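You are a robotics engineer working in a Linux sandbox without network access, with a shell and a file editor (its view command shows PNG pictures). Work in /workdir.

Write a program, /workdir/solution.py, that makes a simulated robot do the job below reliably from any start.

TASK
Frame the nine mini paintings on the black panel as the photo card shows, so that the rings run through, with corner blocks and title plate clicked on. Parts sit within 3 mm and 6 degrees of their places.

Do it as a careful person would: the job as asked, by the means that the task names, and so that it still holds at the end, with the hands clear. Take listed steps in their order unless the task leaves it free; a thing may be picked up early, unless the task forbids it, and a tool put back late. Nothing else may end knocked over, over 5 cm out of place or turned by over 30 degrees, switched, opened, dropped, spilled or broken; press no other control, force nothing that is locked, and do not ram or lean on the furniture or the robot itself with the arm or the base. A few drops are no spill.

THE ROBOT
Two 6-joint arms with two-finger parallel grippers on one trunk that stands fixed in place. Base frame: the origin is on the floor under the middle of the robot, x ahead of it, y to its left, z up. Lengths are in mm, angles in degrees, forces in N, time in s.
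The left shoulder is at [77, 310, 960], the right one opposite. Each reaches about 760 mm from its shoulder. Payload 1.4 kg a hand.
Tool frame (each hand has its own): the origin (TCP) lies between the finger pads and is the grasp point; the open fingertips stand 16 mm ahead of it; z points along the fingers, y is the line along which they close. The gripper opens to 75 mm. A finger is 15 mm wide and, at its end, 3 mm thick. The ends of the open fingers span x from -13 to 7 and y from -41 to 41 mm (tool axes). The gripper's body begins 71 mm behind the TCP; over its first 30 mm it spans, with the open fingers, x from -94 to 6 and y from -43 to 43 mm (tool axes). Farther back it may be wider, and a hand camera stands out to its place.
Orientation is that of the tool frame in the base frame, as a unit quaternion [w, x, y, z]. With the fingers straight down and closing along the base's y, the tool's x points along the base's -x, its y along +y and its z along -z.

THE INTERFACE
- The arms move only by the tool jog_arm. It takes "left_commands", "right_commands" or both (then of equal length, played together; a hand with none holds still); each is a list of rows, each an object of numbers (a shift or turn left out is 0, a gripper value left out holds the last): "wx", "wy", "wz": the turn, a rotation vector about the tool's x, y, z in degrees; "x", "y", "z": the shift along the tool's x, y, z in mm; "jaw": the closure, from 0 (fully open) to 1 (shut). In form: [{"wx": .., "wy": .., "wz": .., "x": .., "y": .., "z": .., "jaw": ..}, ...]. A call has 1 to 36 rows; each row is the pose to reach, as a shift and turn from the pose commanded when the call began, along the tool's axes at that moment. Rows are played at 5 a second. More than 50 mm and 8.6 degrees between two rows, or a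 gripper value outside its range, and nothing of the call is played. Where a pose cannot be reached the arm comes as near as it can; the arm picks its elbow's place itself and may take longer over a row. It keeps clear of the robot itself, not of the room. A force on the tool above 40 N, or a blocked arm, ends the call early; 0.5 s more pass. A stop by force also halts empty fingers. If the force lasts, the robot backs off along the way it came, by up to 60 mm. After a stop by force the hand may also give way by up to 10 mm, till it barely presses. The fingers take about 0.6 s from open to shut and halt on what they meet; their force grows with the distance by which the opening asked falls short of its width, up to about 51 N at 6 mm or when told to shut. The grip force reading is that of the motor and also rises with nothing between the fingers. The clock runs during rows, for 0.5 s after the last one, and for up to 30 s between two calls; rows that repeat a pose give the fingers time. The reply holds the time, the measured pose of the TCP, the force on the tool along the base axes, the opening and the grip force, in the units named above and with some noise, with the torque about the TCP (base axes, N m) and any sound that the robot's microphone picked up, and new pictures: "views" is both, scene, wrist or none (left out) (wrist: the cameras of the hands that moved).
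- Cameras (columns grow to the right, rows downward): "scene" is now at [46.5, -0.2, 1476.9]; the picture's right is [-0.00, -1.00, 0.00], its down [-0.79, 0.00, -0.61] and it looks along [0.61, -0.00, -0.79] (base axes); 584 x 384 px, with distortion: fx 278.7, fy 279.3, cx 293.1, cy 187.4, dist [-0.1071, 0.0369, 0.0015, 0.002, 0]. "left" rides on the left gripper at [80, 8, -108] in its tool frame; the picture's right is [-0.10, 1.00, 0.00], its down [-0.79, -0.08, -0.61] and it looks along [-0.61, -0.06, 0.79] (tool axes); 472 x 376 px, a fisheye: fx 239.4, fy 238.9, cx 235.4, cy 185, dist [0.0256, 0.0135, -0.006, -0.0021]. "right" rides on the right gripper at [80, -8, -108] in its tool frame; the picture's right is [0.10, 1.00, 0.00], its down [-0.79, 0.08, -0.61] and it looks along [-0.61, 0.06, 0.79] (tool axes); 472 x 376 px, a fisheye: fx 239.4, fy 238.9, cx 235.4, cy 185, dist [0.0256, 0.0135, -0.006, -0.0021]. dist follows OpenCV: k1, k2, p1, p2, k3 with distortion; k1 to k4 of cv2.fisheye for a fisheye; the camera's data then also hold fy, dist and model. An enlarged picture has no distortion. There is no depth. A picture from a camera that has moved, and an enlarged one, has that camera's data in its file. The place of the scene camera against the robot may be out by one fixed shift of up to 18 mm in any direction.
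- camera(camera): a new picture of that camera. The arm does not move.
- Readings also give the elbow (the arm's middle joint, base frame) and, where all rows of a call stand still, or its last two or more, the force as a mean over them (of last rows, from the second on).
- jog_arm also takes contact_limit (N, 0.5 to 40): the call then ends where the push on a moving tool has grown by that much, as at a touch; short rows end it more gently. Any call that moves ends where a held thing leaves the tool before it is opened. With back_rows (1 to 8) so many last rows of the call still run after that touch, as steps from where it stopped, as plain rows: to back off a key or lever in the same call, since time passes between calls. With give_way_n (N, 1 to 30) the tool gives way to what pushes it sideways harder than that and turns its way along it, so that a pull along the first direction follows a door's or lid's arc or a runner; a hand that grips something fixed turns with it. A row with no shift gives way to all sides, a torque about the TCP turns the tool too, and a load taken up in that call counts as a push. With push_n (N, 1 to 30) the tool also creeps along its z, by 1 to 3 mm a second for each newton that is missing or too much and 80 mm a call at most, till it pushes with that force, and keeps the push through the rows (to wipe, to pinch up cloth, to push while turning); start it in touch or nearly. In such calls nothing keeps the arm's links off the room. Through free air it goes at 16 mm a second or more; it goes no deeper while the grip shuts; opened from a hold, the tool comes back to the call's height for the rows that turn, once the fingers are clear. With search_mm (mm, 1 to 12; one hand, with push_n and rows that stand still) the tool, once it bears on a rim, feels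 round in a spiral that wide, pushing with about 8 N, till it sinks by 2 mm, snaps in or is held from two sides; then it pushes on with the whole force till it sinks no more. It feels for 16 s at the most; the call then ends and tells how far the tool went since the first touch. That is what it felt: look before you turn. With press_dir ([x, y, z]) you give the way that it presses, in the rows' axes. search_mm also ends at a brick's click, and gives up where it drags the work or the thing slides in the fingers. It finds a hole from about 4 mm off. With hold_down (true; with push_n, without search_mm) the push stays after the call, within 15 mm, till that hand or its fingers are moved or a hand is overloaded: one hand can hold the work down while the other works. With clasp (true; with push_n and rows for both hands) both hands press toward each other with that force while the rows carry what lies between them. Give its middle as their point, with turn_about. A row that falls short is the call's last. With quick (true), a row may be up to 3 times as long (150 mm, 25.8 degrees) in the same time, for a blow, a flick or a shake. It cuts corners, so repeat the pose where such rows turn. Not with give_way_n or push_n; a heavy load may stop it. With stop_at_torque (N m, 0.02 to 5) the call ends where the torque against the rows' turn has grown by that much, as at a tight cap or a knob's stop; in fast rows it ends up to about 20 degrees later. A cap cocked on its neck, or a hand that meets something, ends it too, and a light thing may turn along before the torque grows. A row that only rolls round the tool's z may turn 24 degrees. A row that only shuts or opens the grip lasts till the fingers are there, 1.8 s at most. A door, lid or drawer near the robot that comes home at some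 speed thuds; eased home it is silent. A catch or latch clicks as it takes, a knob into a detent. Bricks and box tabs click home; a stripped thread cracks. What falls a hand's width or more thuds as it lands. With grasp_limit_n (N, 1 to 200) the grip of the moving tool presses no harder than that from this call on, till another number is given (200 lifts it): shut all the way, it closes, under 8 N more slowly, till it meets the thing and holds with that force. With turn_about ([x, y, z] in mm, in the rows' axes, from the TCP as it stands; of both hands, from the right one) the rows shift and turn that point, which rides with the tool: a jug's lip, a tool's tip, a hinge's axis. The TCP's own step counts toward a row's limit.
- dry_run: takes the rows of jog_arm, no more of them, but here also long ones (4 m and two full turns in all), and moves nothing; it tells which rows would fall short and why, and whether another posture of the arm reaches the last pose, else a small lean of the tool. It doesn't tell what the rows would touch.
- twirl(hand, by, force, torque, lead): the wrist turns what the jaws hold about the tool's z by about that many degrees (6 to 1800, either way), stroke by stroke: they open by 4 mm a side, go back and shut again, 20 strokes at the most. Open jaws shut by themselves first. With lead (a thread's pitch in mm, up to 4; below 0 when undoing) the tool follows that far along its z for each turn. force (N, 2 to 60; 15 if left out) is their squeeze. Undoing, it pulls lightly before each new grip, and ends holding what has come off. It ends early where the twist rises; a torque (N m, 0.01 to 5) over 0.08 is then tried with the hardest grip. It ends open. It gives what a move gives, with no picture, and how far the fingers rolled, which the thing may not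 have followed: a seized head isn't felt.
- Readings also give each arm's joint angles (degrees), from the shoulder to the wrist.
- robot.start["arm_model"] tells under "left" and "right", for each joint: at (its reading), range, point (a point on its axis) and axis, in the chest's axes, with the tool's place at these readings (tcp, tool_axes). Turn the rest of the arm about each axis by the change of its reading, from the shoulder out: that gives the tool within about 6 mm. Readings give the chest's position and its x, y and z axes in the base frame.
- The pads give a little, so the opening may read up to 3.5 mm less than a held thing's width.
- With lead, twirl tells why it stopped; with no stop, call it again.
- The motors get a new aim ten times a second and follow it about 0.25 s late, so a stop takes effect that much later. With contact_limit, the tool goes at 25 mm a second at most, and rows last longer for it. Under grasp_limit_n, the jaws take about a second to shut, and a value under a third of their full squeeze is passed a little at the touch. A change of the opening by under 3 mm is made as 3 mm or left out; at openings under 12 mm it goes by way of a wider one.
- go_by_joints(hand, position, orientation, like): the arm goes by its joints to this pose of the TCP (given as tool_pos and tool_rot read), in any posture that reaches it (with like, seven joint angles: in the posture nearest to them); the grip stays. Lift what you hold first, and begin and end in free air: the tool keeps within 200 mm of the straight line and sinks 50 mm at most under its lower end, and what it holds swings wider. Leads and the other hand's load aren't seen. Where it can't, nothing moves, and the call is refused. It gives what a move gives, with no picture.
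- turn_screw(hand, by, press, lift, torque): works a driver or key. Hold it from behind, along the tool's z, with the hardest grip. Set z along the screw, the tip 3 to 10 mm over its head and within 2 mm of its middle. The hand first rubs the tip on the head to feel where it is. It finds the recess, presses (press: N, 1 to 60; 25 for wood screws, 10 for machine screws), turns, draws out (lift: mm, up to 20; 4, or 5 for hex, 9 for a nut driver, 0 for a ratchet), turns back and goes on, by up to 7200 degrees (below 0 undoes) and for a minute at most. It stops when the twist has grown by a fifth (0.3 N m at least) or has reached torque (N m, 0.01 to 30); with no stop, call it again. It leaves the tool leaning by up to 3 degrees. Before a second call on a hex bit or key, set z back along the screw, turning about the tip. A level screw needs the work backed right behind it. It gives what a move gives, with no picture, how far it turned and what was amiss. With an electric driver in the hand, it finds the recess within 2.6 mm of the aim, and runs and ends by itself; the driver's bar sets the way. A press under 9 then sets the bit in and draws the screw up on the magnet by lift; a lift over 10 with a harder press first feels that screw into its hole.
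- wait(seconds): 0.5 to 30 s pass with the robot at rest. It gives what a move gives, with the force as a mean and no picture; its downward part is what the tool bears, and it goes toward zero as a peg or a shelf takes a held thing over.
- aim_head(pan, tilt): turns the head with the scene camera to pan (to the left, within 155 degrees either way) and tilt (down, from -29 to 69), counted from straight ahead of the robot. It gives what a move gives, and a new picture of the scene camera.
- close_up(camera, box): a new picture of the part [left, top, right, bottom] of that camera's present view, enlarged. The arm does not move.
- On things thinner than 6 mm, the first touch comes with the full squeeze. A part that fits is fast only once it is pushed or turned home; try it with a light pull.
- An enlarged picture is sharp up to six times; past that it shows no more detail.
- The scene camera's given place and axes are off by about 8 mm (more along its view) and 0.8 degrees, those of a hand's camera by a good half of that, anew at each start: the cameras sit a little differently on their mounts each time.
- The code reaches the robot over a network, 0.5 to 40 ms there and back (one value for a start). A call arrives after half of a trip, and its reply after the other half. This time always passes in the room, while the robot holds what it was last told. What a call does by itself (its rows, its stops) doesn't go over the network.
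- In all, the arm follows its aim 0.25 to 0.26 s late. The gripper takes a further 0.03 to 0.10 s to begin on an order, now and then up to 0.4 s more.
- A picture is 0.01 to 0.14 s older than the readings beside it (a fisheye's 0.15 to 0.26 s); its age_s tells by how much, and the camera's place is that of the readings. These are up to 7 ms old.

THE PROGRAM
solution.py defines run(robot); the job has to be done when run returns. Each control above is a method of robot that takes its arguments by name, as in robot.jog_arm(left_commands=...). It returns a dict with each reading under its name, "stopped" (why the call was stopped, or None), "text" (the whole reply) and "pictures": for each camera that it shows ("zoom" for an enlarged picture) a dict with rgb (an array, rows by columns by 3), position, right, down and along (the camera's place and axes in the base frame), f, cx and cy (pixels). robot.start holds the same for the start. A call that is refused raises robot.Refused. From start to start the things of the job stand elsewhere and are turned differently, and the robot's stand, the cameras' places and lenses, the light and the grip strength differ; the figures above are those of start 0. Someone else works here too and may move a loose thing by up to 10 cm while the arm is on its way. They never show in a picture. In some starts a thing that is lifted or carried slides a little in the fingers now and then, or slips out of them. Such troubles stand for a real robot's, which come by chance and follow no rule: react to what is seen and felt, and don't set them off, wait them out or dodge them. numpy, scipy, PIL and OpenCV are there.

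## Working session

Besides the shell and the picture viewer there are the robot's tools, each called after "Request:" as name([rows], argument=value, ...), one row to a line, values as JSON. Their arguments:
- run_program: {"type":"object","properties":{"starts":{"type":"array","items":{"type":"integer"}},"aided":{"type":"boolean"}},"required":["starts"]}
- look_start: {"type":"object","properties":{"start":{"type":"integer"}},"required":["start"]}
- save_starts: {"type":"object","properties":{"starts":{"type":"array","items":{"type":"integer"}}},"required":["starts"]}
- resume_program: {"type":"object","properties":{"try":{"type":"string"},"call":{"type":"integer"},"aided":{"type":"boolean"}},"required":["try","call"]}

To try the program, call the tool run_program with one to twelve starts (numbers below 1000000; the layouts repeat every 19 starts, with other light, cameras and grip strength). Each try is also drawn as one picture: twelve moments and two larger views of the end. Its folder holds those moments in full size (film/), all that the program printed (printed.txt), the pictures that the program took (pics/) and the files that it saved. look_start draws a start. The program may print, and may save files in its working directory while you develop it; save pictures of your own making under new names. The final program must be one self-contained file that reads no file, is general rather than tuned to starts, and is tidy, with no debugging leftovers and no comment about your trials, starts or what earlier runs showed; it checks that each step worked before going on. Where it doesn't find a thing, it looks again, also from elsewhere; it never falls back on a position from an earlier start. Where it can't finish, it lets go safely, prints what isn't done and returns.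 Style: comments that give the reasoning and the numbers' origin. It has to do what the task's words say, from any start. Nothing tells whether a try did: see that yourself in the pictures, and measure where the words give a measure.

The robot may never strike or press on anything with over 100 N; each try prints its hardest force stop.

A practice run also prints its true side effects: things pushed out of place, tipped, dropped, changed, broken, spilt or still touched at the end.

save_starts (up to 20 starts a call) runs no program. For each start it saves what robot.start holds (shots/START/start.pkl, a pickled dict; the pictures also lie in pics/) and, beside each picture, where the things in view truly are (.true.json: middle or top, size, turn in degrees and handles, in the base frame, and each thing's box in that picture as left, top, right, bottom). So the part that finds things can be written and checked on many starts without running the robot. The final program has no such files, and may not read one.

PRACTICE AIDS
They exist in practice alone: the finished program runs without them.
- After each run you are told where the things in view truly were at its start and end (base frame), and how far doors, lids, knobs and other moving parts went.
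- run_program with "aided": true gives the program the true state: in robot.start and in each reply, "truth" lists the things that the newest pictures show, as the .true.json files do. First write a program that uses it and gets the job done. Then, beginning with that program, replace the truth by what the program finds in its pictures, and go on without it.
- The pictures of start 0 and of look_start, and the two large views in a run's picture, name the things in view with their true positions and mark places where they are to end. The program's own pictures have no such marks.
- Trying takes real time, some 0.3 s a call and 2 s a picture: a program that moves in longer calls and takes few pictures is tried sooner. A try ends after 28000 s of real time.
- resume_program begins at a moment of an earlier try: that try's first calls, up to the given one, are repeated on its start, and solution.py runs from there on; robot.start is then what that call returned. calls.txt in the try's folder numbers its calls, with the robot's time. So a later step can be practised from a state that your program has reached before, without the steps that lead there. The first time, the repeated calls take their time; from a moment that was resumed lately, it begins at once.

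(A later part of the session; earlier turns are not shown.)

```bash
cd /workdir && wc -l src/*.py && cat src/60_hands.py
```

```text
   260 src/10_geometry.py
   155 src/15_models.py
   245 src/20_vision.py
   286 src/30_arm.py
    86 src/40_card.py
   497 src/45_bench.py
   347 src/50_plan.py
    56 src/55_head.py
   462 src/60_hands.py
   192 src/70_job.py
  2586 total
# ----------------------------------------------------------------------------
# The work of one hand. It looks before and after each step.
# ----------------------------------------------------------------------------

CRUISE = 64.0   # over the table: 17 mm above the tallest thing, and no hard fall for a part that slips
# The shut fingers with their tips at the origin, in all the ways in which they can press on it.
PRESSES = np.array([turn(z=yaw) @ turn(y=180 - lean) @ turn(x=tilt) @ shift(1, 0, -FINGER_TIP)
                    for yaw in range(0, 360, 15) for lean in range(-25, 26, 5) for tilt in (-12, 0, 12)])


class Trouble(Exception):
    """A step has not worked. The table is looked over and the work is planned anew."""


def upright(position, yaw=0.0):
    """The tool with its fingers down and its camera facing along `yaw`."""
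    return shift(*position) @ turn(z=yaw) @ turn(y=180)


def fit_load(view, shape, hold, others, loyalty):
    """A held part's fit. The fingers hold its sides; along them it may have slid or swung.

    The farther it is to have gone, the better it has to fit, and by `loyalty` at the least.
    """
    pivot = np.array([0, 0, FINGER_TIP - 6])
    moves = np.array(list(itertools.product(np.arange(-9, 9.1, 0.75), [0], np.arange(-6, 6.1, 0.75))))

    def doubt(move, swing):
        return 0.004 * ((move ** 2).sum(axis=-1) + (swing / 1.5) ** 2)

    def merit(fit):
        motion = fit.pose @ inverse(hold)
        return fit.support - doubt(transform(motion, pivot) - pivot, rotation_vector(motion)[1])

    kept = refine(shape, hold, view, [0.003] * 6, others, (3,), pivot)
    fits = [refine(shape, hold, view, [1.5, 0.4, 1.5, 0.3, 1.5, 0.3], others, (6, 3, 3), pivot)]
    for swing in range(-8, 9, 4) if kept.support < 0.8 or not loyalty else ():
        frame = turn_about((0, swing, 0), pivot) @ hold
        scores = moved_scores(view, shape, frame, moves, others, 2) - doubt(moves, swing)
        for _ in range(1 if swing else 3):
            move = moves[scores.argmax()]
            scores[np.linalg.norm(moves - move, axis=1) < 2] = -1
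            fits.append(refine(shape, shift(*move) @ frame, view, [2.5, 0.4, 2.5, 0.3, 2.5, 0.3], others, (5, 3, 3), pivot, hold))
    best = max(fits, key=merit)
    return best if merit(best) > kept.support + loyalty else kept


class Hand:
    # How far a thing may be from where it was last seen: three shifts, three turns.
    PANEL_DOUBT = np.array([0.7, 0.7, 0.05, 0.02, 0.02, 0.2])
    PART_DOUBT = np.array([3.0, 3.0, 0.5, 0.3, 0.3, 3.0])
    LEANING_DOUBT = np.array([3.0, 3.0, 2.5, 4.0, 4.0, 3.0])

    def __init__(self, robot, name):
        self.arm, self.side = Arm(robot, name), 1 if name == 'left' else -1
        self.bench, self.parked, self.ready = None, False, False

    # Getting about.

    def travel(self, tool, opening=None):
        arm, self.parked = self.arm, False
        points = arm.points(max(arm.opening, opening or 0))
        arm.settle()
        rows = arm.route(tool, points, self.bench.level + CRUISE if self.bench else 0)
        if self.bench:
            card, frame = self.bench.stand
            for retreat in (60, 120, 200):
                swept = transform(inverse(frame) @ shift(*arm.errors[10:13]) @ np.array(rows), points)
                gaps = card.distance(swept.reshape(-1, 3), 60.0).reshape(len(rows), -1).min(axis=1)
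                if gaps.min() > min(25, gaps[0] - 3, gaps[-1] - 3):
                    break
                rows = arm.route(tool, points, self.bench.level + CRUISE, retreat)
        self.check(arm.jog(rows, opening))

    def move(self, tool, **options):
        self.check(self.arm.move(tool, **options))

    def check(self, went_through):
        if not went_through:
            raise Trouble(self.arm.reply['stopped'])

    def park(self):
        """Beside the trunk, where the hand hides nothing from the head and is out of the other's way."""
        if not self.parked:
            self.travel(upright(self.arm.base + (70, 260 * self.side, 0), 75 * self.side))
            self.parked = True

    def above(self, tool, gap, opening=None):
        """The pose raised till the hand and its load are `gap` above all that is near them."""
        points = np.vstack([self.arm.points(opening), self.arm.points(0)])
        lack = gap - self.bench.terrain().gap(transform(tool, points), round(gap * 0.8))
        return shift(z=max(lack, 0)) @ tool

    def lower(self, tool, limit=8):
        """Goes down gently. Tells by how much it falls short. Friction can feign a touch, so it tries again."""
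        for _ in range(3):
            before = self.arm.tool()
            arrived = self.arm.move(tool, step=5, contact_limit=limit)
            short = self.arm.tool()[2, 3] - tool[2, 3]
            if arrived or short < 2 or apart(before, self.arm.tool())[0] < 1:
                break
        return short

    # Looking.

    def locate(self, view, shape, guesses, others):
        """Where a thing is, of which `guesses` hold likely poses and their doubts; None if it is not there.

        What differs from the expected is shared out between the thing's pose and the
        arm's errors, so that the hand is then right against the thing.
        """
        tool = self.arm.tool()
        tcp, lever, best = tool[:3, 3], np.eye(6), (0.0,)
        for wide in (False, True):
            for frame, doubt in guesses:
                lever[:3, 3:] = np.radians(np.cross(np.eye(3), tcp - frame[:3, 3])).T
                own = lever @ np.diag(doubt ** 2) @ lever.T
                spread = np.sqrt(self.arm.spread() ** 2 + np.diag(own))
                starts = [frame]
                if wide:
                    distance = length(frame[:3, 3] - view.camera[:3, 3])
                    angle = min(math.degrees(3 * spread[:3].max() / distance) + spread[3:5].max(), 12)
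                    starts = slide_guesses(shape, frame, view, others, angle, rolls=np.array([-1.3, 0, 1.3]) * spread[5],
                                           scales=1 + np.array([-1.5, 0, 1.5]) * spread[2] / distance)
                for start in starts:
                    fit = refine(shape, start, view, 3 * spread, others, pivot=tcp, prior=frame)
                    seen = frame @ inverse(fit.pose) @ tool
                    # A fit is the less likely the farther it strays, and the freer it was to do so.
                    score = fit.support - 0.004 * ((twist_between(tool, seen) / spread) ** 2).sum() - 0.01 * doubt[3]
                    best = max(best, (score, frame, seen, fit.covariance, own), key=lambda item: item[0])
            if best[0] > 0.68:
                break
        if best[0] < 0.42:
            return None
        _, frame, seen, covariance, own = best
        twist = -own @ self.arm.learn(seen, covariance + own)
        return shift(*twist[:3]) @ turn_about(twist[3:], tcp) @ frame

    def picture_of(self, points, border=12):
        return self.arm.close_up(transform(inverse(self.arm.tool()), points), border)

    def find_part(self, part):
        """Finds a loose part. Tells whether it is the way round that the plan took it to be."""
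        bench = self.bench
        view = self.arm.view(self.picture_of(transform(part.pose, part.shape.corners), 30))
        ground, guesses = bench.terrain(part), []
        for frame in [ground.rest(part.kind, part.pose, margin) for margin in (0, -3, 3)]:
            if all(max(apart(frame, other)) > 0.5 for other, _ in guesses):
                flat = min(abs(frame[2, 2] - lying[2, 2]) for lying in part.kind.lyings) < 1e-4
                guesses.append((frame, self.PART_DOUBT if flat else self.LEANING_DOUBT))
        if np.ptp(ground.at(transform(part.pose, part.kind.skin), 3)) > 0.5:
            guesses.append((part.pose, self.LEANING_DOUBT))
        found = self.locate(view, part.shape, guesses, bench.things(part))
        if found is None:
            bench.misses.append((part.kind, part.middle()))
            part.unseen = False
            raise Trouble(f'the {part} is not where it was')
        part.pose = found
        return bench.identify(view, part)

    def find_panel(self, picture, *left_out):
        bench = self.bench
        others = [(part.shape, part.pose) for part in bench.loose() + list(left_out)] + bench.fixtures()[1:]
        found = self.locate(self.arm.view(picture, load=True), bench.assembly(*left_out),
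                            [(bench.panel, self.PANEL_DOUBT)], others)
        if found is None:
            raise Trouble('the panel is not where it was')
        bench.move_panel(found)

    def find_load(self, picture, known=True):
        """How the part sits in the fingers.

        Once that is known, only a clearly better fit changes it: the edges of the
        things behind the part would otherwise draw it away bit by bit.
        """
        arm, part = self.arm, self.arm.load
        others = [(shape, inverse(arm.tool()) @ frame) for shape, frame in self.bench.things()]
        fit = fit_load(View(picture, arm.mount, arm.screens()), part.shape, arm.hold, others, 0.08 * known)
        if fit.support < 0.3:
            raise Trouble(f'the {part} is not seen in the fingers')
        arm.hold = fit.pose

    def get_bearings(self):
        """Finds the camera's place on the hand, and the arm's errors from two views of the panel."""
        arm, middle = self.arm, self.bench.panel[:3, 3]
        fits = []
        for yaw in (20, 45, 0):  # facing outward, the black fingers are seen against something light
            self.travel(upright((370, arm.base[1] + 30 * self.side, self.bench.level + 160), yaw * self.side), FULL_OPENING)
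            fits.append(arm.find_fingers())
            if fits[-1].support > 0.8:
                break
        arm.mount = inverse(max(fits, key=lambda fit: fit.support).pose) @ arm.mount
        for bearing, height in ((55, 135), (5, 100)):
            yaw = heading(middle - arm.base) - self.side * (bearing - 35)
            place = middle + rotation((0, 0, yaw)) @ (-150, 0, height)
            place -= unit((place - arm.base) * (1, 1, 0)) * max(0, length((place - arm.base)[:2]) - 440)
            self.travel(upright(place, heading(middle - place)))
            self.find_panel(self.picture_of(transform(self.bench.panel, PANEL.solids[0].corners), 25))
        self.ready = True

    def survey(self, target):
        """The table round a target from 380 mm away, in the upper half of the picture, where the fingers are not."""
        arm, bench = self.arm, self.bench
        tools = np.array([shift(*target) @ turn(z=heading(target - arm.base) + yaw) @ turn(y=180 - lean)
                          @ shift(40, 0, -275) for yaw in (-30, 0, 30) for lean in range(0, 41, 10)])
        self.travel(tools[strain(arm, tools).argmin()], FULL_OPENING)
        picture = stitched([arm.close_up(transform(arm.mount, rectangle(80, 80, 100, (x, -45))), 0) for x in (-38, 38)])
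        known = [solid.moved(shift(*-target) @ frame, solid.weight) for shape, frame in bench.things()
                 if shape is not bench.stand[0] for solid in shape.solids]
        self.locate(arm.view(picture), Shape(*known), [(shift(*target), self.PANEL_DOUBT)], ())
        return Survey(arm.view(picture), bench.bare_places())

    # Taking and letting go.

    def approach(self, place, opening, look):
        """Brings the fingers down to the pose that place() gives, unless a look on the way says no."""
        self.travel(self.above(place(), 18, opening), opening)
        if not look():
            return False
        for _ in range(4):
            self.move(self.above(place(), 5, opening), step=12)
            if not look():
                return False
            miss = twist_between(self.arm.tool(), place())
            if length(miss[:2]) < 2 and length(miss[3:]) < 2:
                break
        if length(miss[:2]) > 5 or length(miss[3:]) > 6:
            raise Trouble('the hand does not get to its place')
        for _ in range(3):  # the joints' friction leaves the hand up to 4 mm too high or too low
            short = self.lower(place())
            if abs(short) < 1.5:
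                break
        if short > 3.5:
            self.arm.move(shift(z=25) @ self.arm.tool(), step=8)
            raise Trouble('the fingers came down on something')
        return True

    def shut(self, width, squeeze):
        """The pads give, so the opening may read up to 3.5 mm under the width."""
        self.arm.grip(0, 3, grasp_limit_n=squeeze)
        if not -4 < self.arm.opening - width < 2.5:
            self.release()
            raise Trouble('the fingers did not close on the part')

    def look_for_holes(self, rail, tool):
        """A rail on its side shows which side its holes are on only to a camera that faces it."""
        tools = np.array([shift(z=45) @ turn_about((0, 0, yaw), tool[:3, 3]) @ tool for yaw in (-90, -70, -50, 50, 70, 90)])
        self.travel(self.above(tools[(strain(self.arm, tools) + (0, 1, 3, 3, 1, 0)).argmin()], 30, 60), 60)
        return self.find_part(rail)

    def pick(self, part, grasp):
        """Takes a part up. Tells whether it did: one that is not the way round it seemed needs a new plan."""
        arm, ground = self.arm, self.bench.terrain(part)
        spare = next((spare for spare in (24, 18, 13, 9) if clear_of(ground, part.pose @ grasp.frame, grasp.width + spare, 3)), 7)
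        opening = min(grasp.width + spare, FULL_OPENING)

        def place():
            tool = part.pose @ grasp.frame
            return shift(z=np.clip(1 - ground.gap(transform(tool, hand_points(round(opening))[0])), 0, 3)) @ tool

        if part.kind is RAIL and abs(part.pose[2, 2]) < 0.7 and not self.look_for_holes(part, place()):
            return False
        if not self.approach(place, opening, lambda: self.find_part(part)):
            return False
        self.shut(grasp.width, part.kind.squeeze)
        # The closing fingers square the part to themselves and centre it.
        hold = inverse(arm.tool()) @ part.pose
        hold = turn_about(turn_onto(hold[:3, :3] @ grasp.frame[:3, 1], Y_AXIS), Z_AXIS * FINGER_TIP) @ hold
        arm.load, arm.hold = part, shift(y=-transform(hold, grasp.frame[:3, 3])[1]) @ hold
        part.grip, part.clicked, part.looks = (arm, grasp), False, 0
        self.move(self.above(arm.tool(), 18), step=12)
        self.find_load(arm.close_up(transform(arm.hold, part.shape.corners), 20), known=False)
        return True

    def check_load(self):
        """Strikes a part that has slipped out of the fingers off the list, to be looked for anew."""
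        part = self.arm.load
        if part and self.arm.grip(None) is not None and self.arm.opening < part.grip[1].width - 6:
            self.bench.parts.remove(part)
            self.arm.load = None

    def release(self, away=Z_AXIS):
        """Opens by 3.5 mm a side, which is clear of the neighbours, and draws the fingers off."""
        arm = self.arm
        if arm.load:
            arm.load.pose, arm.load.grip, arm.load = arm.tool() @ arm.hold, None, None
        arm.grip(min(arm.opening + 7, FULL_OPENING), 3)
        arm.move(shift(*22 * away) @ arm.tool(), step=8)

    def set_down(self, goal, rest):
        arm, part = self.arm, self.arm.load
        self.travel(self.above(goal @ inverse(arm.hold), 12))
        with contextlib.suppress(Trouble):  # the touch tells enough where the picture does not
            self.find_load(arm.close_up(transform(arm.hold, part.shape.corners), 20))
        if self.lower(shift(z=-3) @ goal @ inverse(arm.hold)) > 9:
            raise Trouble(f'something lies where the {part} was to go')
        self.release(-arm.tool()[:3, 2] if apart(goal, rest)[1] > 1 else Z_AXIS)
        part.pose = rest

    # Seating.

    def picture_of_seat(self, kind, seat, frame):
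        """A picture of a part at `frame`, with 35 mm of the panel round its seat."""
        around = rectangle(kind.size[0] + 70, kind.size[1] + 70, 0)
        return self.picture_of(np.vstack([transform(seat, around), transform(frame, kind.shape.corners)]))

    def look_at_seat(self, goal):
        """Where the held part's holes are against its seat, from one picture of both."""
        arm, kind = self.arm, self.arm.load.kind
        picture = self.picture_of_seat(kind, self.bench.panel @ goal, arm.tool() @ arm.hold)
        self.find_load(picture)
        self.find_panel(picture)
        return transform(inverse(self.bench.panel @ goal) @ arm.tool() @ arm.hold, ENTRIES[kind])

    def aim(self, goal, offset):
        """The tool pose that puts the held part at this offset from its seat."""
        return self.bench.panel @ goal @ shift(*offset) @ inverse(self.arm.hold)

    def line_up(self, goal, offset):
        """Brings the held part 3 mm over its pegs, whose chamfers take up about 1.5 mm of error."""
        kind = self.arm.load.kind
        for _ in range(5):
            self.move(self.aim(goal, offset + (kind.entry + 3) * Z_AXIS), step=12)
            miss = self.look_at_seat(goal) - ENTRIES[kind] - offset
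            error = np.linalg.norm(miss[:, :2], axis=1).max()
            if error < 1.1 and np.ptp(miss[:, 2]) < 1.5:
                break
        if error > 3.5:
            raise Trouble(f'the {self.arm.load} cannot be brought over its seat')

    def next_offset(self, goal, misses):
        """Where to try next, after the part has stood on its pegs at these offsets.

        There its height is known. If it was seen at another, it is likely to be off along
        the line of sight, which is also the way in which one picture is least sure.
        """
        eye = (inverse(self.bench.panel @ goal) @ self.arm.tool() @ self.arm.mount)[:3, 3]
        likely = eye / length(eye) * np.clip(np.mean(misses, axis=0)[2] - self.arm.load.kind.entry, -3, 3)
        steps = np.array(list(itertools.product(np.arange(-5, 5.1, 0.5), np.arange(-5, 5.1, 0.5), [0])))
        tried = np.linalg.norm((likely + steps[:, None] - misses)[..., :2], axis=2).min(axis=1) < 1.8
        costs = np.linalg.norm(steps, axis=1) + 0.7 * np.abs(steps @ unit(np.cross(Z_AXIS, eye))) + 100 * tried
        return likely + steps[costs.argmin()]

    def seat(self, seat, goal):
        arm, part, kind = self.arm, self.arm.load, self.arm.load.kind
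        # A corner block has only half a millimetre between the rails' ends: it comes in from outside.
        outward = 4 * np.sign(goal[:3, 3]) @ goal[:3, :3] * (kind is CORNER)
        snaps, offset, misses, drop = arm.snaps, np.zeros(3), [], -1.0
        self.travel(self.above(self.aim(goal, outward), 18))
        self.look_at_seat(goal)
        if kind is CORNER:
            self.move(self.aim(goal, outward + (kind.entry + 5) * Z_AXIS), step=8)
            self.look_at_seat(goal)
            # The fingertips come down on the rails first, and the block falls the rest of the way.
            drop = max(0.0, -self.bench.terrain().gap(transform(self.aim(goal, offset), hand_points(34)[0])))
            if drop > kind.entry - 4:
                raise Trouble(f'the {part} is held too deep to get onto its peg')
        while True:
            self.line_up(goal, offset)
            self.lower(self.aim(goal, offset + drop * Z_AXIS))
            holes = self.look_at_seat(goal) - ENTRIES[kind]
            # A gentle descent ends about 2 mm short. The limit is halfway from there to the pegs' tops.
            if holes[:, 2].max() - offset[2] < (drop + 2.5 + kind.entry) / 2:
                break
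            misses.append(holes.mean(axis=0))
            offset = self.next_offset(goal, misses)
            self.move(shift(z=12) @ arm.tool(), step=4)
            if len(misses) == 5:
                raise Trouble(f'the {part} does not go onto its seat')
        self.release()
        part.seat, part.pose, part.clicked = seat, self.bench.panel @ goal, arm.snaps > snaps
        self.confirm(part)

    def confirm(self, part):
        """Makes sure of a seated part under the hand. One that does not sit right counts as loose again."""
        part.looks += 1
        if self.sits(part) and part.kind.clicks and not part.clicked:
            self.press(part)
        part.home = part.seat is not None and (part.clicked or not part.kind.clicks or part.looks > 2)

    def sits(self, part):
        """Whether a part is down on its seat, and the right way round."""
        bench, kind = self.bench, part.kind
        picture = self.picture_of_seat(kind, part.pose, part.pose)
        self.find_panel(picture, part)
        seat, view = part.pose, self.arm.view(picture)
        fits = [refine(kind.shape, shift(z=height) @ seat, view, [1, 1, 5, 2, 2, 2], bench.things(part), (5, 3, 3), prior=seat)
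                for height in (0, kind.entry / 2, kind.entry)]
        fit = max(fits, key=lambda fit: fit.support + 0.05 * (fit is fits[0]))
        if fit.support < 0.35:
            bench.parts.remove(part)
            raise Trouble(f'the {part} is not on its seat')
        holes = transform(inverse(seat) @ fit.pose, ENTRIES[kind]) - ENTRIES[kind]
        # A press would tip over a part that is not on its pegs, so before one the fit has to be good.
        doubtful = kind.clicks and not part.clicked and fit.support < 0.48
        if doubtful or holes[:, 2].max() > kind.entry - 2.5 or np.abs(holes[:, :2]).max() > 3:
            part.seat, part.pose = None, fit.pose
        elif not bench.identify(view, part):
            part.seat = None
        return part.seat is not None

    def press(self, part):
        """Presses a part home with the shut fingertips till it clicks.

        The wrist gives way by some 5 degrees for each N m, so the tips are set as
        nearly under it as the arm's reach allows.
        """
        arm, snaps = self.arm, self.arm.snaps

        def tools(height):
            return shift(*transform(part.pose, 2 * part.kind.middle) + height * Z_AXIS) @ PRESSES

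        posture, tips = Posture(arm.base, tools(0)), tools(0)[:, :3] @ (0, 0, FINGER_TIP, 1)
        levers = (np.linalg.norm((tips - posture.wrist)[:, :2], axis=1)
                  + np.abs(np.linalg.norm((tips - arm.base)[:, :2], axis=1) - SHOULDER_OFFSET - posture.radius))
        costs = strain(arm, tools(0)) + levers / 30 + angles_to(tools(0), arm.tool()) / 120
        best = (costs + 100 * ~clear_of(self.bench.terrain(), tools(5), 0, 3)).argmin()
        self.travel(tools(16)[best], 0)
        self.find_panel(self.picture_of_seat(part.kind, part.pose, part.pose))
        self.move(tools(7)[best], step=5)
        arm.push_down(26 if part.looks < 2 else 30, 8)  # push fits are said to take up to about 25 N
        part.clicked = arm.snaps > snaps
        arm.move(shift(z=28) @ arm.tool(), step=7)

    # Moving things along the table.

    def nudge(self, part, grasp, rest, stroke, press):
        arm = self.arm
        if self.approach(lambda: part.pose @ grasp.frame, 0, lambda: self.find_part(part)):
            start = shift(z=-press) @ arm.command
            went = arm.jog(arm.line(arm.command, start, 5) + arm.line(start, shift(*stroke) @ start, 6))
            arm.jog(arm.line(arm.command, shift(z=30) @ arm.reading, 8))
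            part.pose = rest
            self.check(went)

    def slide_panel(self, station, frame, grasp):
        """Draws the panel along by the pad at `frame`."""
        arm, bench = self.arm, self.bench

        def look():
            self.find_panel(self.picture_of(transform(bench.panel @ frame, rectangle(150, 150, 0))))
            return True

        self.approach(lambda: bench.panel @ frame @ grasp.frame, grasp.width + 12, look)
        self.shut(grasp.width, 40)
        hold = inverse(arm.tool()) @ bench.panel
        end = arm.as_read(station @ inverse(hold))
        try:
            # The panel takes about 9 N, under which the soft wrist trails by 45 mm and 10
            # degrees. So the command is moved on by what is missing, and up or down so as not to press.
            for target in arm.line(arm.reading, end, 15) + [end] * 4:
                missing = twist_between(arm.reading, target)
                missing[2] = np.clip(arm.force[2] / 4, -3, 3)
                if length(missing[:2]) > 3:
                    self.check(arm.jog(arm.line(arm.command, nudged(arm.command, missing), 6)))
                if apart(arm.command, arm.reading)[0] > 90:
                    raise Trouble('the panel does not slide')
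        finally:
            arm.jog(arm.line(arm.command, arm.reading, 10))
            moved = arm.tool() @ hold
            bench.move_panel(shift(*moved[:2, 3], bench.panel[2, 3]) @ turn(z=heading(moved[:3, 0])))
            self.release()
```

```bash
cd /workdir && cat src/30_arm.py
```

```text
# ----------------------------------------------------------------------------
# One arm: its kinematics, where it truly is, and its moves.
# ----------------------------------------------------------------------------

# Link lengths, from robot.start['arm_model'].
SHOULDER_OFFSET, UPPER_ARM, FOREARM, ELBOW_ZERO = 20.0, 264.0, 252.2, 13.8
WRIST_LINK, WRIST_TO_TCP = 74.0, np.array([44.6, 0.0, 166.0])


class Posture:
    """The joint angles that give a tool pose (or many), and how far they are from their limits."""

    def __init__(self, base, tool):
        self.base, self.tool = base, tool
        self.wrist = tool[..., :3, 3] - tool[..., :3, :3] @ WRIST_TO_TCP
        x, y, z = np.moveaxis(self.wrist - base, -1, 0)
        azimuth = np.arctan2(y, x)
        cos, sin = np.cos(azimuth)[..., None], np.sin(azimuth)[..., None]
        # The tool's three axes: their parts outward in the arm's plane, beside it and upward.
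        out = cos * tool[..., 0, :3] + sin * tool[..., 1, :3]
        side, up = cos * tool[..., 1, :3] - sin * tool[..., 0, :3], tool[..., 2, :3]
        pitch = np.arctan2(out[..., 2], up[..., 2]) % (2 * np.pi)
        hinge = np.cos(pitch)[..., None] * out - np.sin(pitch)[..., None] * up
        self.radius = np.hypot(x, y) - SHOULDER_OFFSET - WRIST_LINK * np.sin(pitch)
        self.height = z - WRIST_LINK * np.cos(pitch)
        self.stretch = stretch = np.hypot(self.radius, self.height)
        bend = np.arccos(np.clip((stretch ** 2 - UPPER_ARM ** 2 - FOREARM ** 2) / (2 * UPPER_ARM * FOREARM), -1, 1))
        self.lift = (np.arctan2(self.radius, self.height)
                     - np.arctan2(FOREARM * np.sin(bend), UPPER_ARM + FOREARM * np.cos(bend)))
        self.azimuth, self.pitch, self.yaw, self.roll = np.degrees(
            [azimuth, pitch, np.arcsin(np.clip(side[..., 2], -1, 1)), np.arctan2(-hinge[..., 1], hinge[..., 0])])
        flex = self.pitch - np.degrees(self.lift + bend) - ELBOW_ZERO
        # By dry runs, the trunk is met when the camera or the carriage come back to x = 175,
        # or when the arm swings across it by 70 degrees.
        rear = np.minimum(tool[..., 0, :] @ (90, 0, -122, 1), tool[..., 0, :] @ (-90, 0, -85, 1) - 10)
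        # One number for the room left: degrees at a joint, or 2 mm of reach.
        self.room = np.min([(UPPER_ARM + FOREARM - stretch) / 2, (self.radius - 110) / 2, (rear - 170) / 2,
                            88 - abs(flex), 88 - abs(self.yaw), 118 - abs(self.roll),
                            86 - abs(self.azimuth - math.copysign(14, base[1]))], axis=0)

    def knuckle(self):
        """Where the forearm ends."""
        return self.base + rotation((0, 0, self.azimuth)) @ (SHOULDER_OFFSET + self.radius, 0, self.height)

    def error_map(self):
        """How the tool's true pose (shift, turn) depends on the arm's error terms.

        The terms are: six joint zeros; sag of the shoulder, elbow and two wrist
        joints in proportion to their levers; the base's place; a local rest.
        """
        out, side, _ = rotation((0, 0, self.azimuth)).T
        pitch = math.radians(self.pitch)
        shoulder = self.base + SHOULDER_OFFSET * out
        elbow = shoulder + UPPER_ARM * (math.sin(self.lift) * out + math.cos(self.lift) * Z_AXIS)
        axes = np.array([Z_AXIS, side, side, side, math.cos(pitch) * out - math.sin(pitch) * Z_AXIS, self.tool[:3, 2]])
        pivots = np.array([self.base, shoulder, elbow, self.knuckle(), self.wrist, self.wrist])
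        joints = np.vstack([np.radians(np.cross(axes, self.tool[:3, 3] - pivots)).T, axes.T])
        levers = [self.radius / 400 - 1, (pivots[3] - elbow) @ out / 250 - 1,
                  math.sin(pitch), math.sin(math.radians(self.yaw))]
        return np.hstack([joints, joints[:, 1:5] * levers, np.eye(6)[:, :3], np.eye(6)])


def tool_between(base, first, last, share):
    """A tool pose on the way between two postures, with each wrist joint turning evenly."""
    def mix(a, b):
        return a + share * (b - a)
    knuckle = mix(first.knuckle(), last.knuckle())
    link = rotation((0, 0, heading(knuckle - base)))
    # The straight way is bent outward where it would pass close by the shoulder.
    knuckle += link[:, 0] * max(0, min(first.radius, last.radius, 260) + SHOULDER_OFFSET - (knuckle - base) @ link[:, 0])
    link = link @ rotation((0, mix(first.pitch, last.pitch), 0))
    axes = link @ rotation((-mix(first.yaw, last.yaw), 0, 0)) @ rotation((0, 0, mix(first.roll, last.roll)))
    position = knuckle + WRIST_LINK * link[:, 2] + axes @ WRIST_TO_TCP
    position[2] = max(position[2], mix(first.tool[2, 3], last.tool[2, 3]))
    return pose(axes, position)


def nudged(frame, twist):
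    return pose(rotation(twist[3:]) @ frame[:3, :3], frame[:3, 3] + twist[:3])


def twist_between(start, end):
    return np.r_[end[:3, 3] - start[:3, 3], rotation_vector(end[:3, :3] @ start[:3, :3].T)]


class Arm:
    """Poses given to an arm are true ones; it allows for its own errors."""

    # Spread of the error terms: the readings are said to be some mm and 2 to 6 degrees off.
    LOCAL_SPREAD = np.array([1.5, 1.5, 1.5, 0.4, 0.4, 0.4])
    ERROR_SPREAD = np.r_[1, 1, 1, 2.5, 2.5, 2.5, 0.6, 0.6, 1, 1, 12, 12, 8, LOCAL_SPREAD]

    def __init__(self, robot, name):
        self.robot, self.name = robot, name
        start = robot.start
        points = start['arm_model'][name]['point']
        self.base = np.array([points[0][0], points[0][1], points[1][2]]) + start['chest position']
        self.errors = np.zeros(len(self.ERROR_SPREAD))
        self.doubt = np.diag(self.ERROR_SPREAD ** 2)
        self.failures = []      # tool poses at which a step went wrong
        self.snaps = 0          # clicks heard so far
        self.take(start)
        self.command = self.reading.copy()
        picture = start['pictures'][name]
        self.mount = inverse(self.reading) @ given_pose(picture)
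        self.lens = View(picture, np.eye(4))
        self.load = self.hold = None  # the part in the fingers, and its pose in the tool frame

    def take(self, reply):
        w, x, y, z = reply[self.name + '_tool_rot']
        self.reading = pose(Rotation.from_quat([x, y, z, w]).as_matrix(), reply[self.name + '_tool_pos'])
        self.opening = reply[self.name + '_grip_width']
        self.force = np.array(reply[self.name + '_wrist_force'])
        self.reply = reply
        self.listen(reply)

    def listen(self, reply):
        self.snaps += any(word in str(reply.get('heard')) for word in ('snap', 'click'))

    # Where the tool truly is.

    def error_at(self, reading):
        return Posture(self.base, reading).error_map() @ self.errors

    def tool(self):
        return nudged(self.reading, self.error_at(self.reading))

    def as_read(self, tool):
        reading = tool
        for _ in range(3):
            reading = nudged(tool, -self.error_at(reading))
        return reading

    def spread(self):
        slopes = Posture(self.base, self.reading).error_map()
        return np.sqrt(np.diag(slopes @ self.doubt @ slopes.T))

    def learn(self, tool, covariance):
        """Kalman update of the error terms with a seen tool pose. Gives the weighted surprise."""
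        slopes = Posture(self.base, self.reading).error_map()
        weights = np.linalg.inv(slopes @ self.doubt @ slopes.T + covariance)
        surprise = weights @ (twist_between(self.reading, tool) - slopes @ self.errors)
        self.errors += self.doubt @ slopes.T @ surprise
        self.doubt -= self.doubt @ slopes.T @ weights @ slopes @ self.doubt
        return surprise

    def forget(self, distance, angle):
        """Play in the joints makes the local rest fade with every move."""
        keep = np.ones(len(self.errors))
        keep[-6:] = 0.9 * math.exp(-distance / 120 - angle / 40)
        self.errors *= keep
        self.doubt *= np.outer(keep, keep)
        self.doubt[-6:, -6:] += np.diag((1 - keep[-6:] ** 2) * self.LOCAL_SPREAD ** 2)

    def note_failure(self):
        """Other ways are preferred from now on, and the next look searches 4 mm and 0.8 degrees wider."""
        self.failures.append(self.tool())
        self.doubt += np.diag((self.ERROR_SPREAD / 3) ** 2)

    def points(self, opening=None):
        """Points on the hand and on what it holds."""
        points = gripper_points(self.opening if opening is None else opening)
        return np.vstack([points, transform(self.hold, self.load.kind.skin)]) if self.load else points

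    # Moves.

    def jog(self, commands, opening=None, **options):
        """Plays commanded poses, one a row. Tells whether they ran to their end."""
        before = self.reading
        # A row may step 50 mm and 8.6 degrees at the most, and a call has 36 rows.
        commands = [blend(a, b, (k + 1) / count) for a, b in zip([self.command] + commands, commands)
                    for count in [1 + int(max(np.divide(apart(a, b), (48, 8.3))))] for k in range(count)]
        for first in range(0, len(commands), 36):
            rows = []
            for command in commands[first:first + 36]:
                step = inverse(self.command) @ command
                rows.append(dict(zip(('x', 'y', 'z', 'wx', 'wy', 'wz'),
                                     map(float, [*step[:3, 3], *rotation_vector(step)]))))
                if opening is not None:
                    rows[-1]['jaw'] = float(np.clip(1 - opening / FULL_OPENING, 0, 1))
            self.take(self.robot.jog_arm(**{self.name + '_commands': rows}, **options))
            self.command = command
            if self.reply['stopped'] or 'push_n' in options:
                self.command = self.reading.copy()
                break
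        self.forget(*apart(before, self.reading))
        return not (commands and self.reply['stopped'])

    @staticmethod
    def paced(way, step):
        """Poses along way(share) in rows of `step` mm or 7.5 degrees, easing in and out."""
        shares = np.linspace(0, 1, 21)
        poses = [way(share) for share in shares]
        rows = np.cumsum([0] + [max(d / step, a / 7.5, 1e-6) for d, a in map(apart, poses, poses[1:])])
        count = math.ceil(rows[-1] + (rows[-1] > 1.5))
        marks = np.clip((np.arange(1, count + 1) - 0.5) / (count - 1), 0, 1) if count > 2 \
            else np.arange(1, count + 1) / count
        return [way(np.interp(mark * rows[-1], rows, shares)) for mark in marks]

    def line(self, start, end, step):
        return [] if max(apart(start, end)) < 0.02 else self.paced(lambda share: blend(start, end, share), step)

    def in_reach(self, command):
        posture = Posture(self.base, command)
        excess = max(0.0, posture.stretch - UPPER_ARM - FOREARM + 3)
        return shift(*rotation((0, 0, posture.azimuth))[:, 0] * -excess) @ command

    def route(self, tool, points, level, retreat=0.0):
        """Commands that take the tool up till its points are above the level, across, and down.

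        With `retreat` the crossing is made that much nearer to the shoulder.
        """
        start, end = self.command, self.as_read(tool)
        level -= min(self.error_at(start)[2], self.error_at(end)[2])

        def raised(command):
            return self.in_reach(shift(z=max(0.0, level - transform(command, points)[:, 2].min())) @ command)

        def drawn_in(command):
            posture = Posture(self.base, command)
            back = np.clip(posture.radius - 300, 0, retreat)
            return shift(*rotation((0, 0, posture.azimuth))[:, 0] * -back) @ command

        first, last = (Posture(self.base, drawn_in(raised(command))) for command in (start, end))
        rows = self.line(start, raised(start), 25) + self.line(raised(start), first.tool, 35)
        rows += self.paced(lambda share: raised(tool_between(self.base, first, last, share)), 30 if self.load else 42)
        return rows + self.line(last.tool, raised(end), 35) + self.line(raised(end), end, 20)

    def settle(self):
        """Allows for the gap between where the tool was sent and where it is.

        Friction stops it about 0.6 mm off at random, and making up for all of that
        would overshoot. A gap four times as wide is no chance.
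        """
        self.command = blend(self.command, self.reading, 1 if apart(self.command, self.reading)[0] > 2.5 else 0.4)

    def move(self, tool, step=25, opening=None, **options):
        self.settle()
        return self.jog(self.line(self.command, self.as_read(tool), step), opening, **options)

    def push_down(self, force, rows, **options):
        return self.grip(None, rows, push_n=force, press_dir=[float(-value) for value in self.command[2, :3]], **options)

    def grip(self, opening, rows=1, **options):
        return self.jog([self.command] * rows, opening, **options)

    # Its camera.

    def screens(self, load=False, margin=1.5):
        back = inverse(self.mount)
        result = [(gripper_shape(self.opening), back, margin)]
        if load and self.load:
            result.append((self.load.shape, back @ self.hold, margin))
        return result

    def find_fingers(self):
        """The fingers' fit in the camera's picture, by which it tells where it sits: some way off its given place."""
        picture = self.close_up(np.array(list(itertools.product([0], (-42, 42), (-30, 20)))))
        fingers, view = Shape(*finger_solids(self.opening)), View(picture, self.mount)
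        guesses = [guess for scale in np.arange(0.84, 1.17, 0.04)
                   for guess in slide_guesses(fingers, np.eye(4), view, (), 5, 1, scales=[scale])]
        return max((refine(fingers, guess, view, [5, 5, 5, 0.4, 0.4, 0.4], pivot=self.mount[:3, 3], prior=np.eye(4))
                    for guess in guesses), key=lambda fit: fit.support)

    def close_up(self, points, border=12):
        """An enlarged picture that holds these points of the tool frame, as far as the camera sees them."""
        # A picture is a quarter of a second old, and the soft arm needs as long again to come to rest.
        self.take(self.robot.wait(seconds=0.5))
        pixels = self.lens.project(transform(inverse(self.mount), points))
        box = box_around(pixels, border, self.lens, least=80)
        reply = self.robot.close_up(camera=self.name, box=box)
        self.listen(reply)
        return reply['pictures']['zoom']

    def view(self, picture, load=False):
        return View(picture, self.tool() @ self.mount, self.screens(load))


def box_around(pixels, border, view, least):
    size = np.array([view.width, view.height])
    low, high = np.clip(pixels.min(axis=0) - border, 0, size), np.clip(pixels.max(axis=0) + border, 0, size)
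    half = np.maximum(high - low, least) / 2
    middle = np.clip((low + high) / 2, half, size - half)
    return [int(value) for value in (*(middle - half), *(middle + half))]
```

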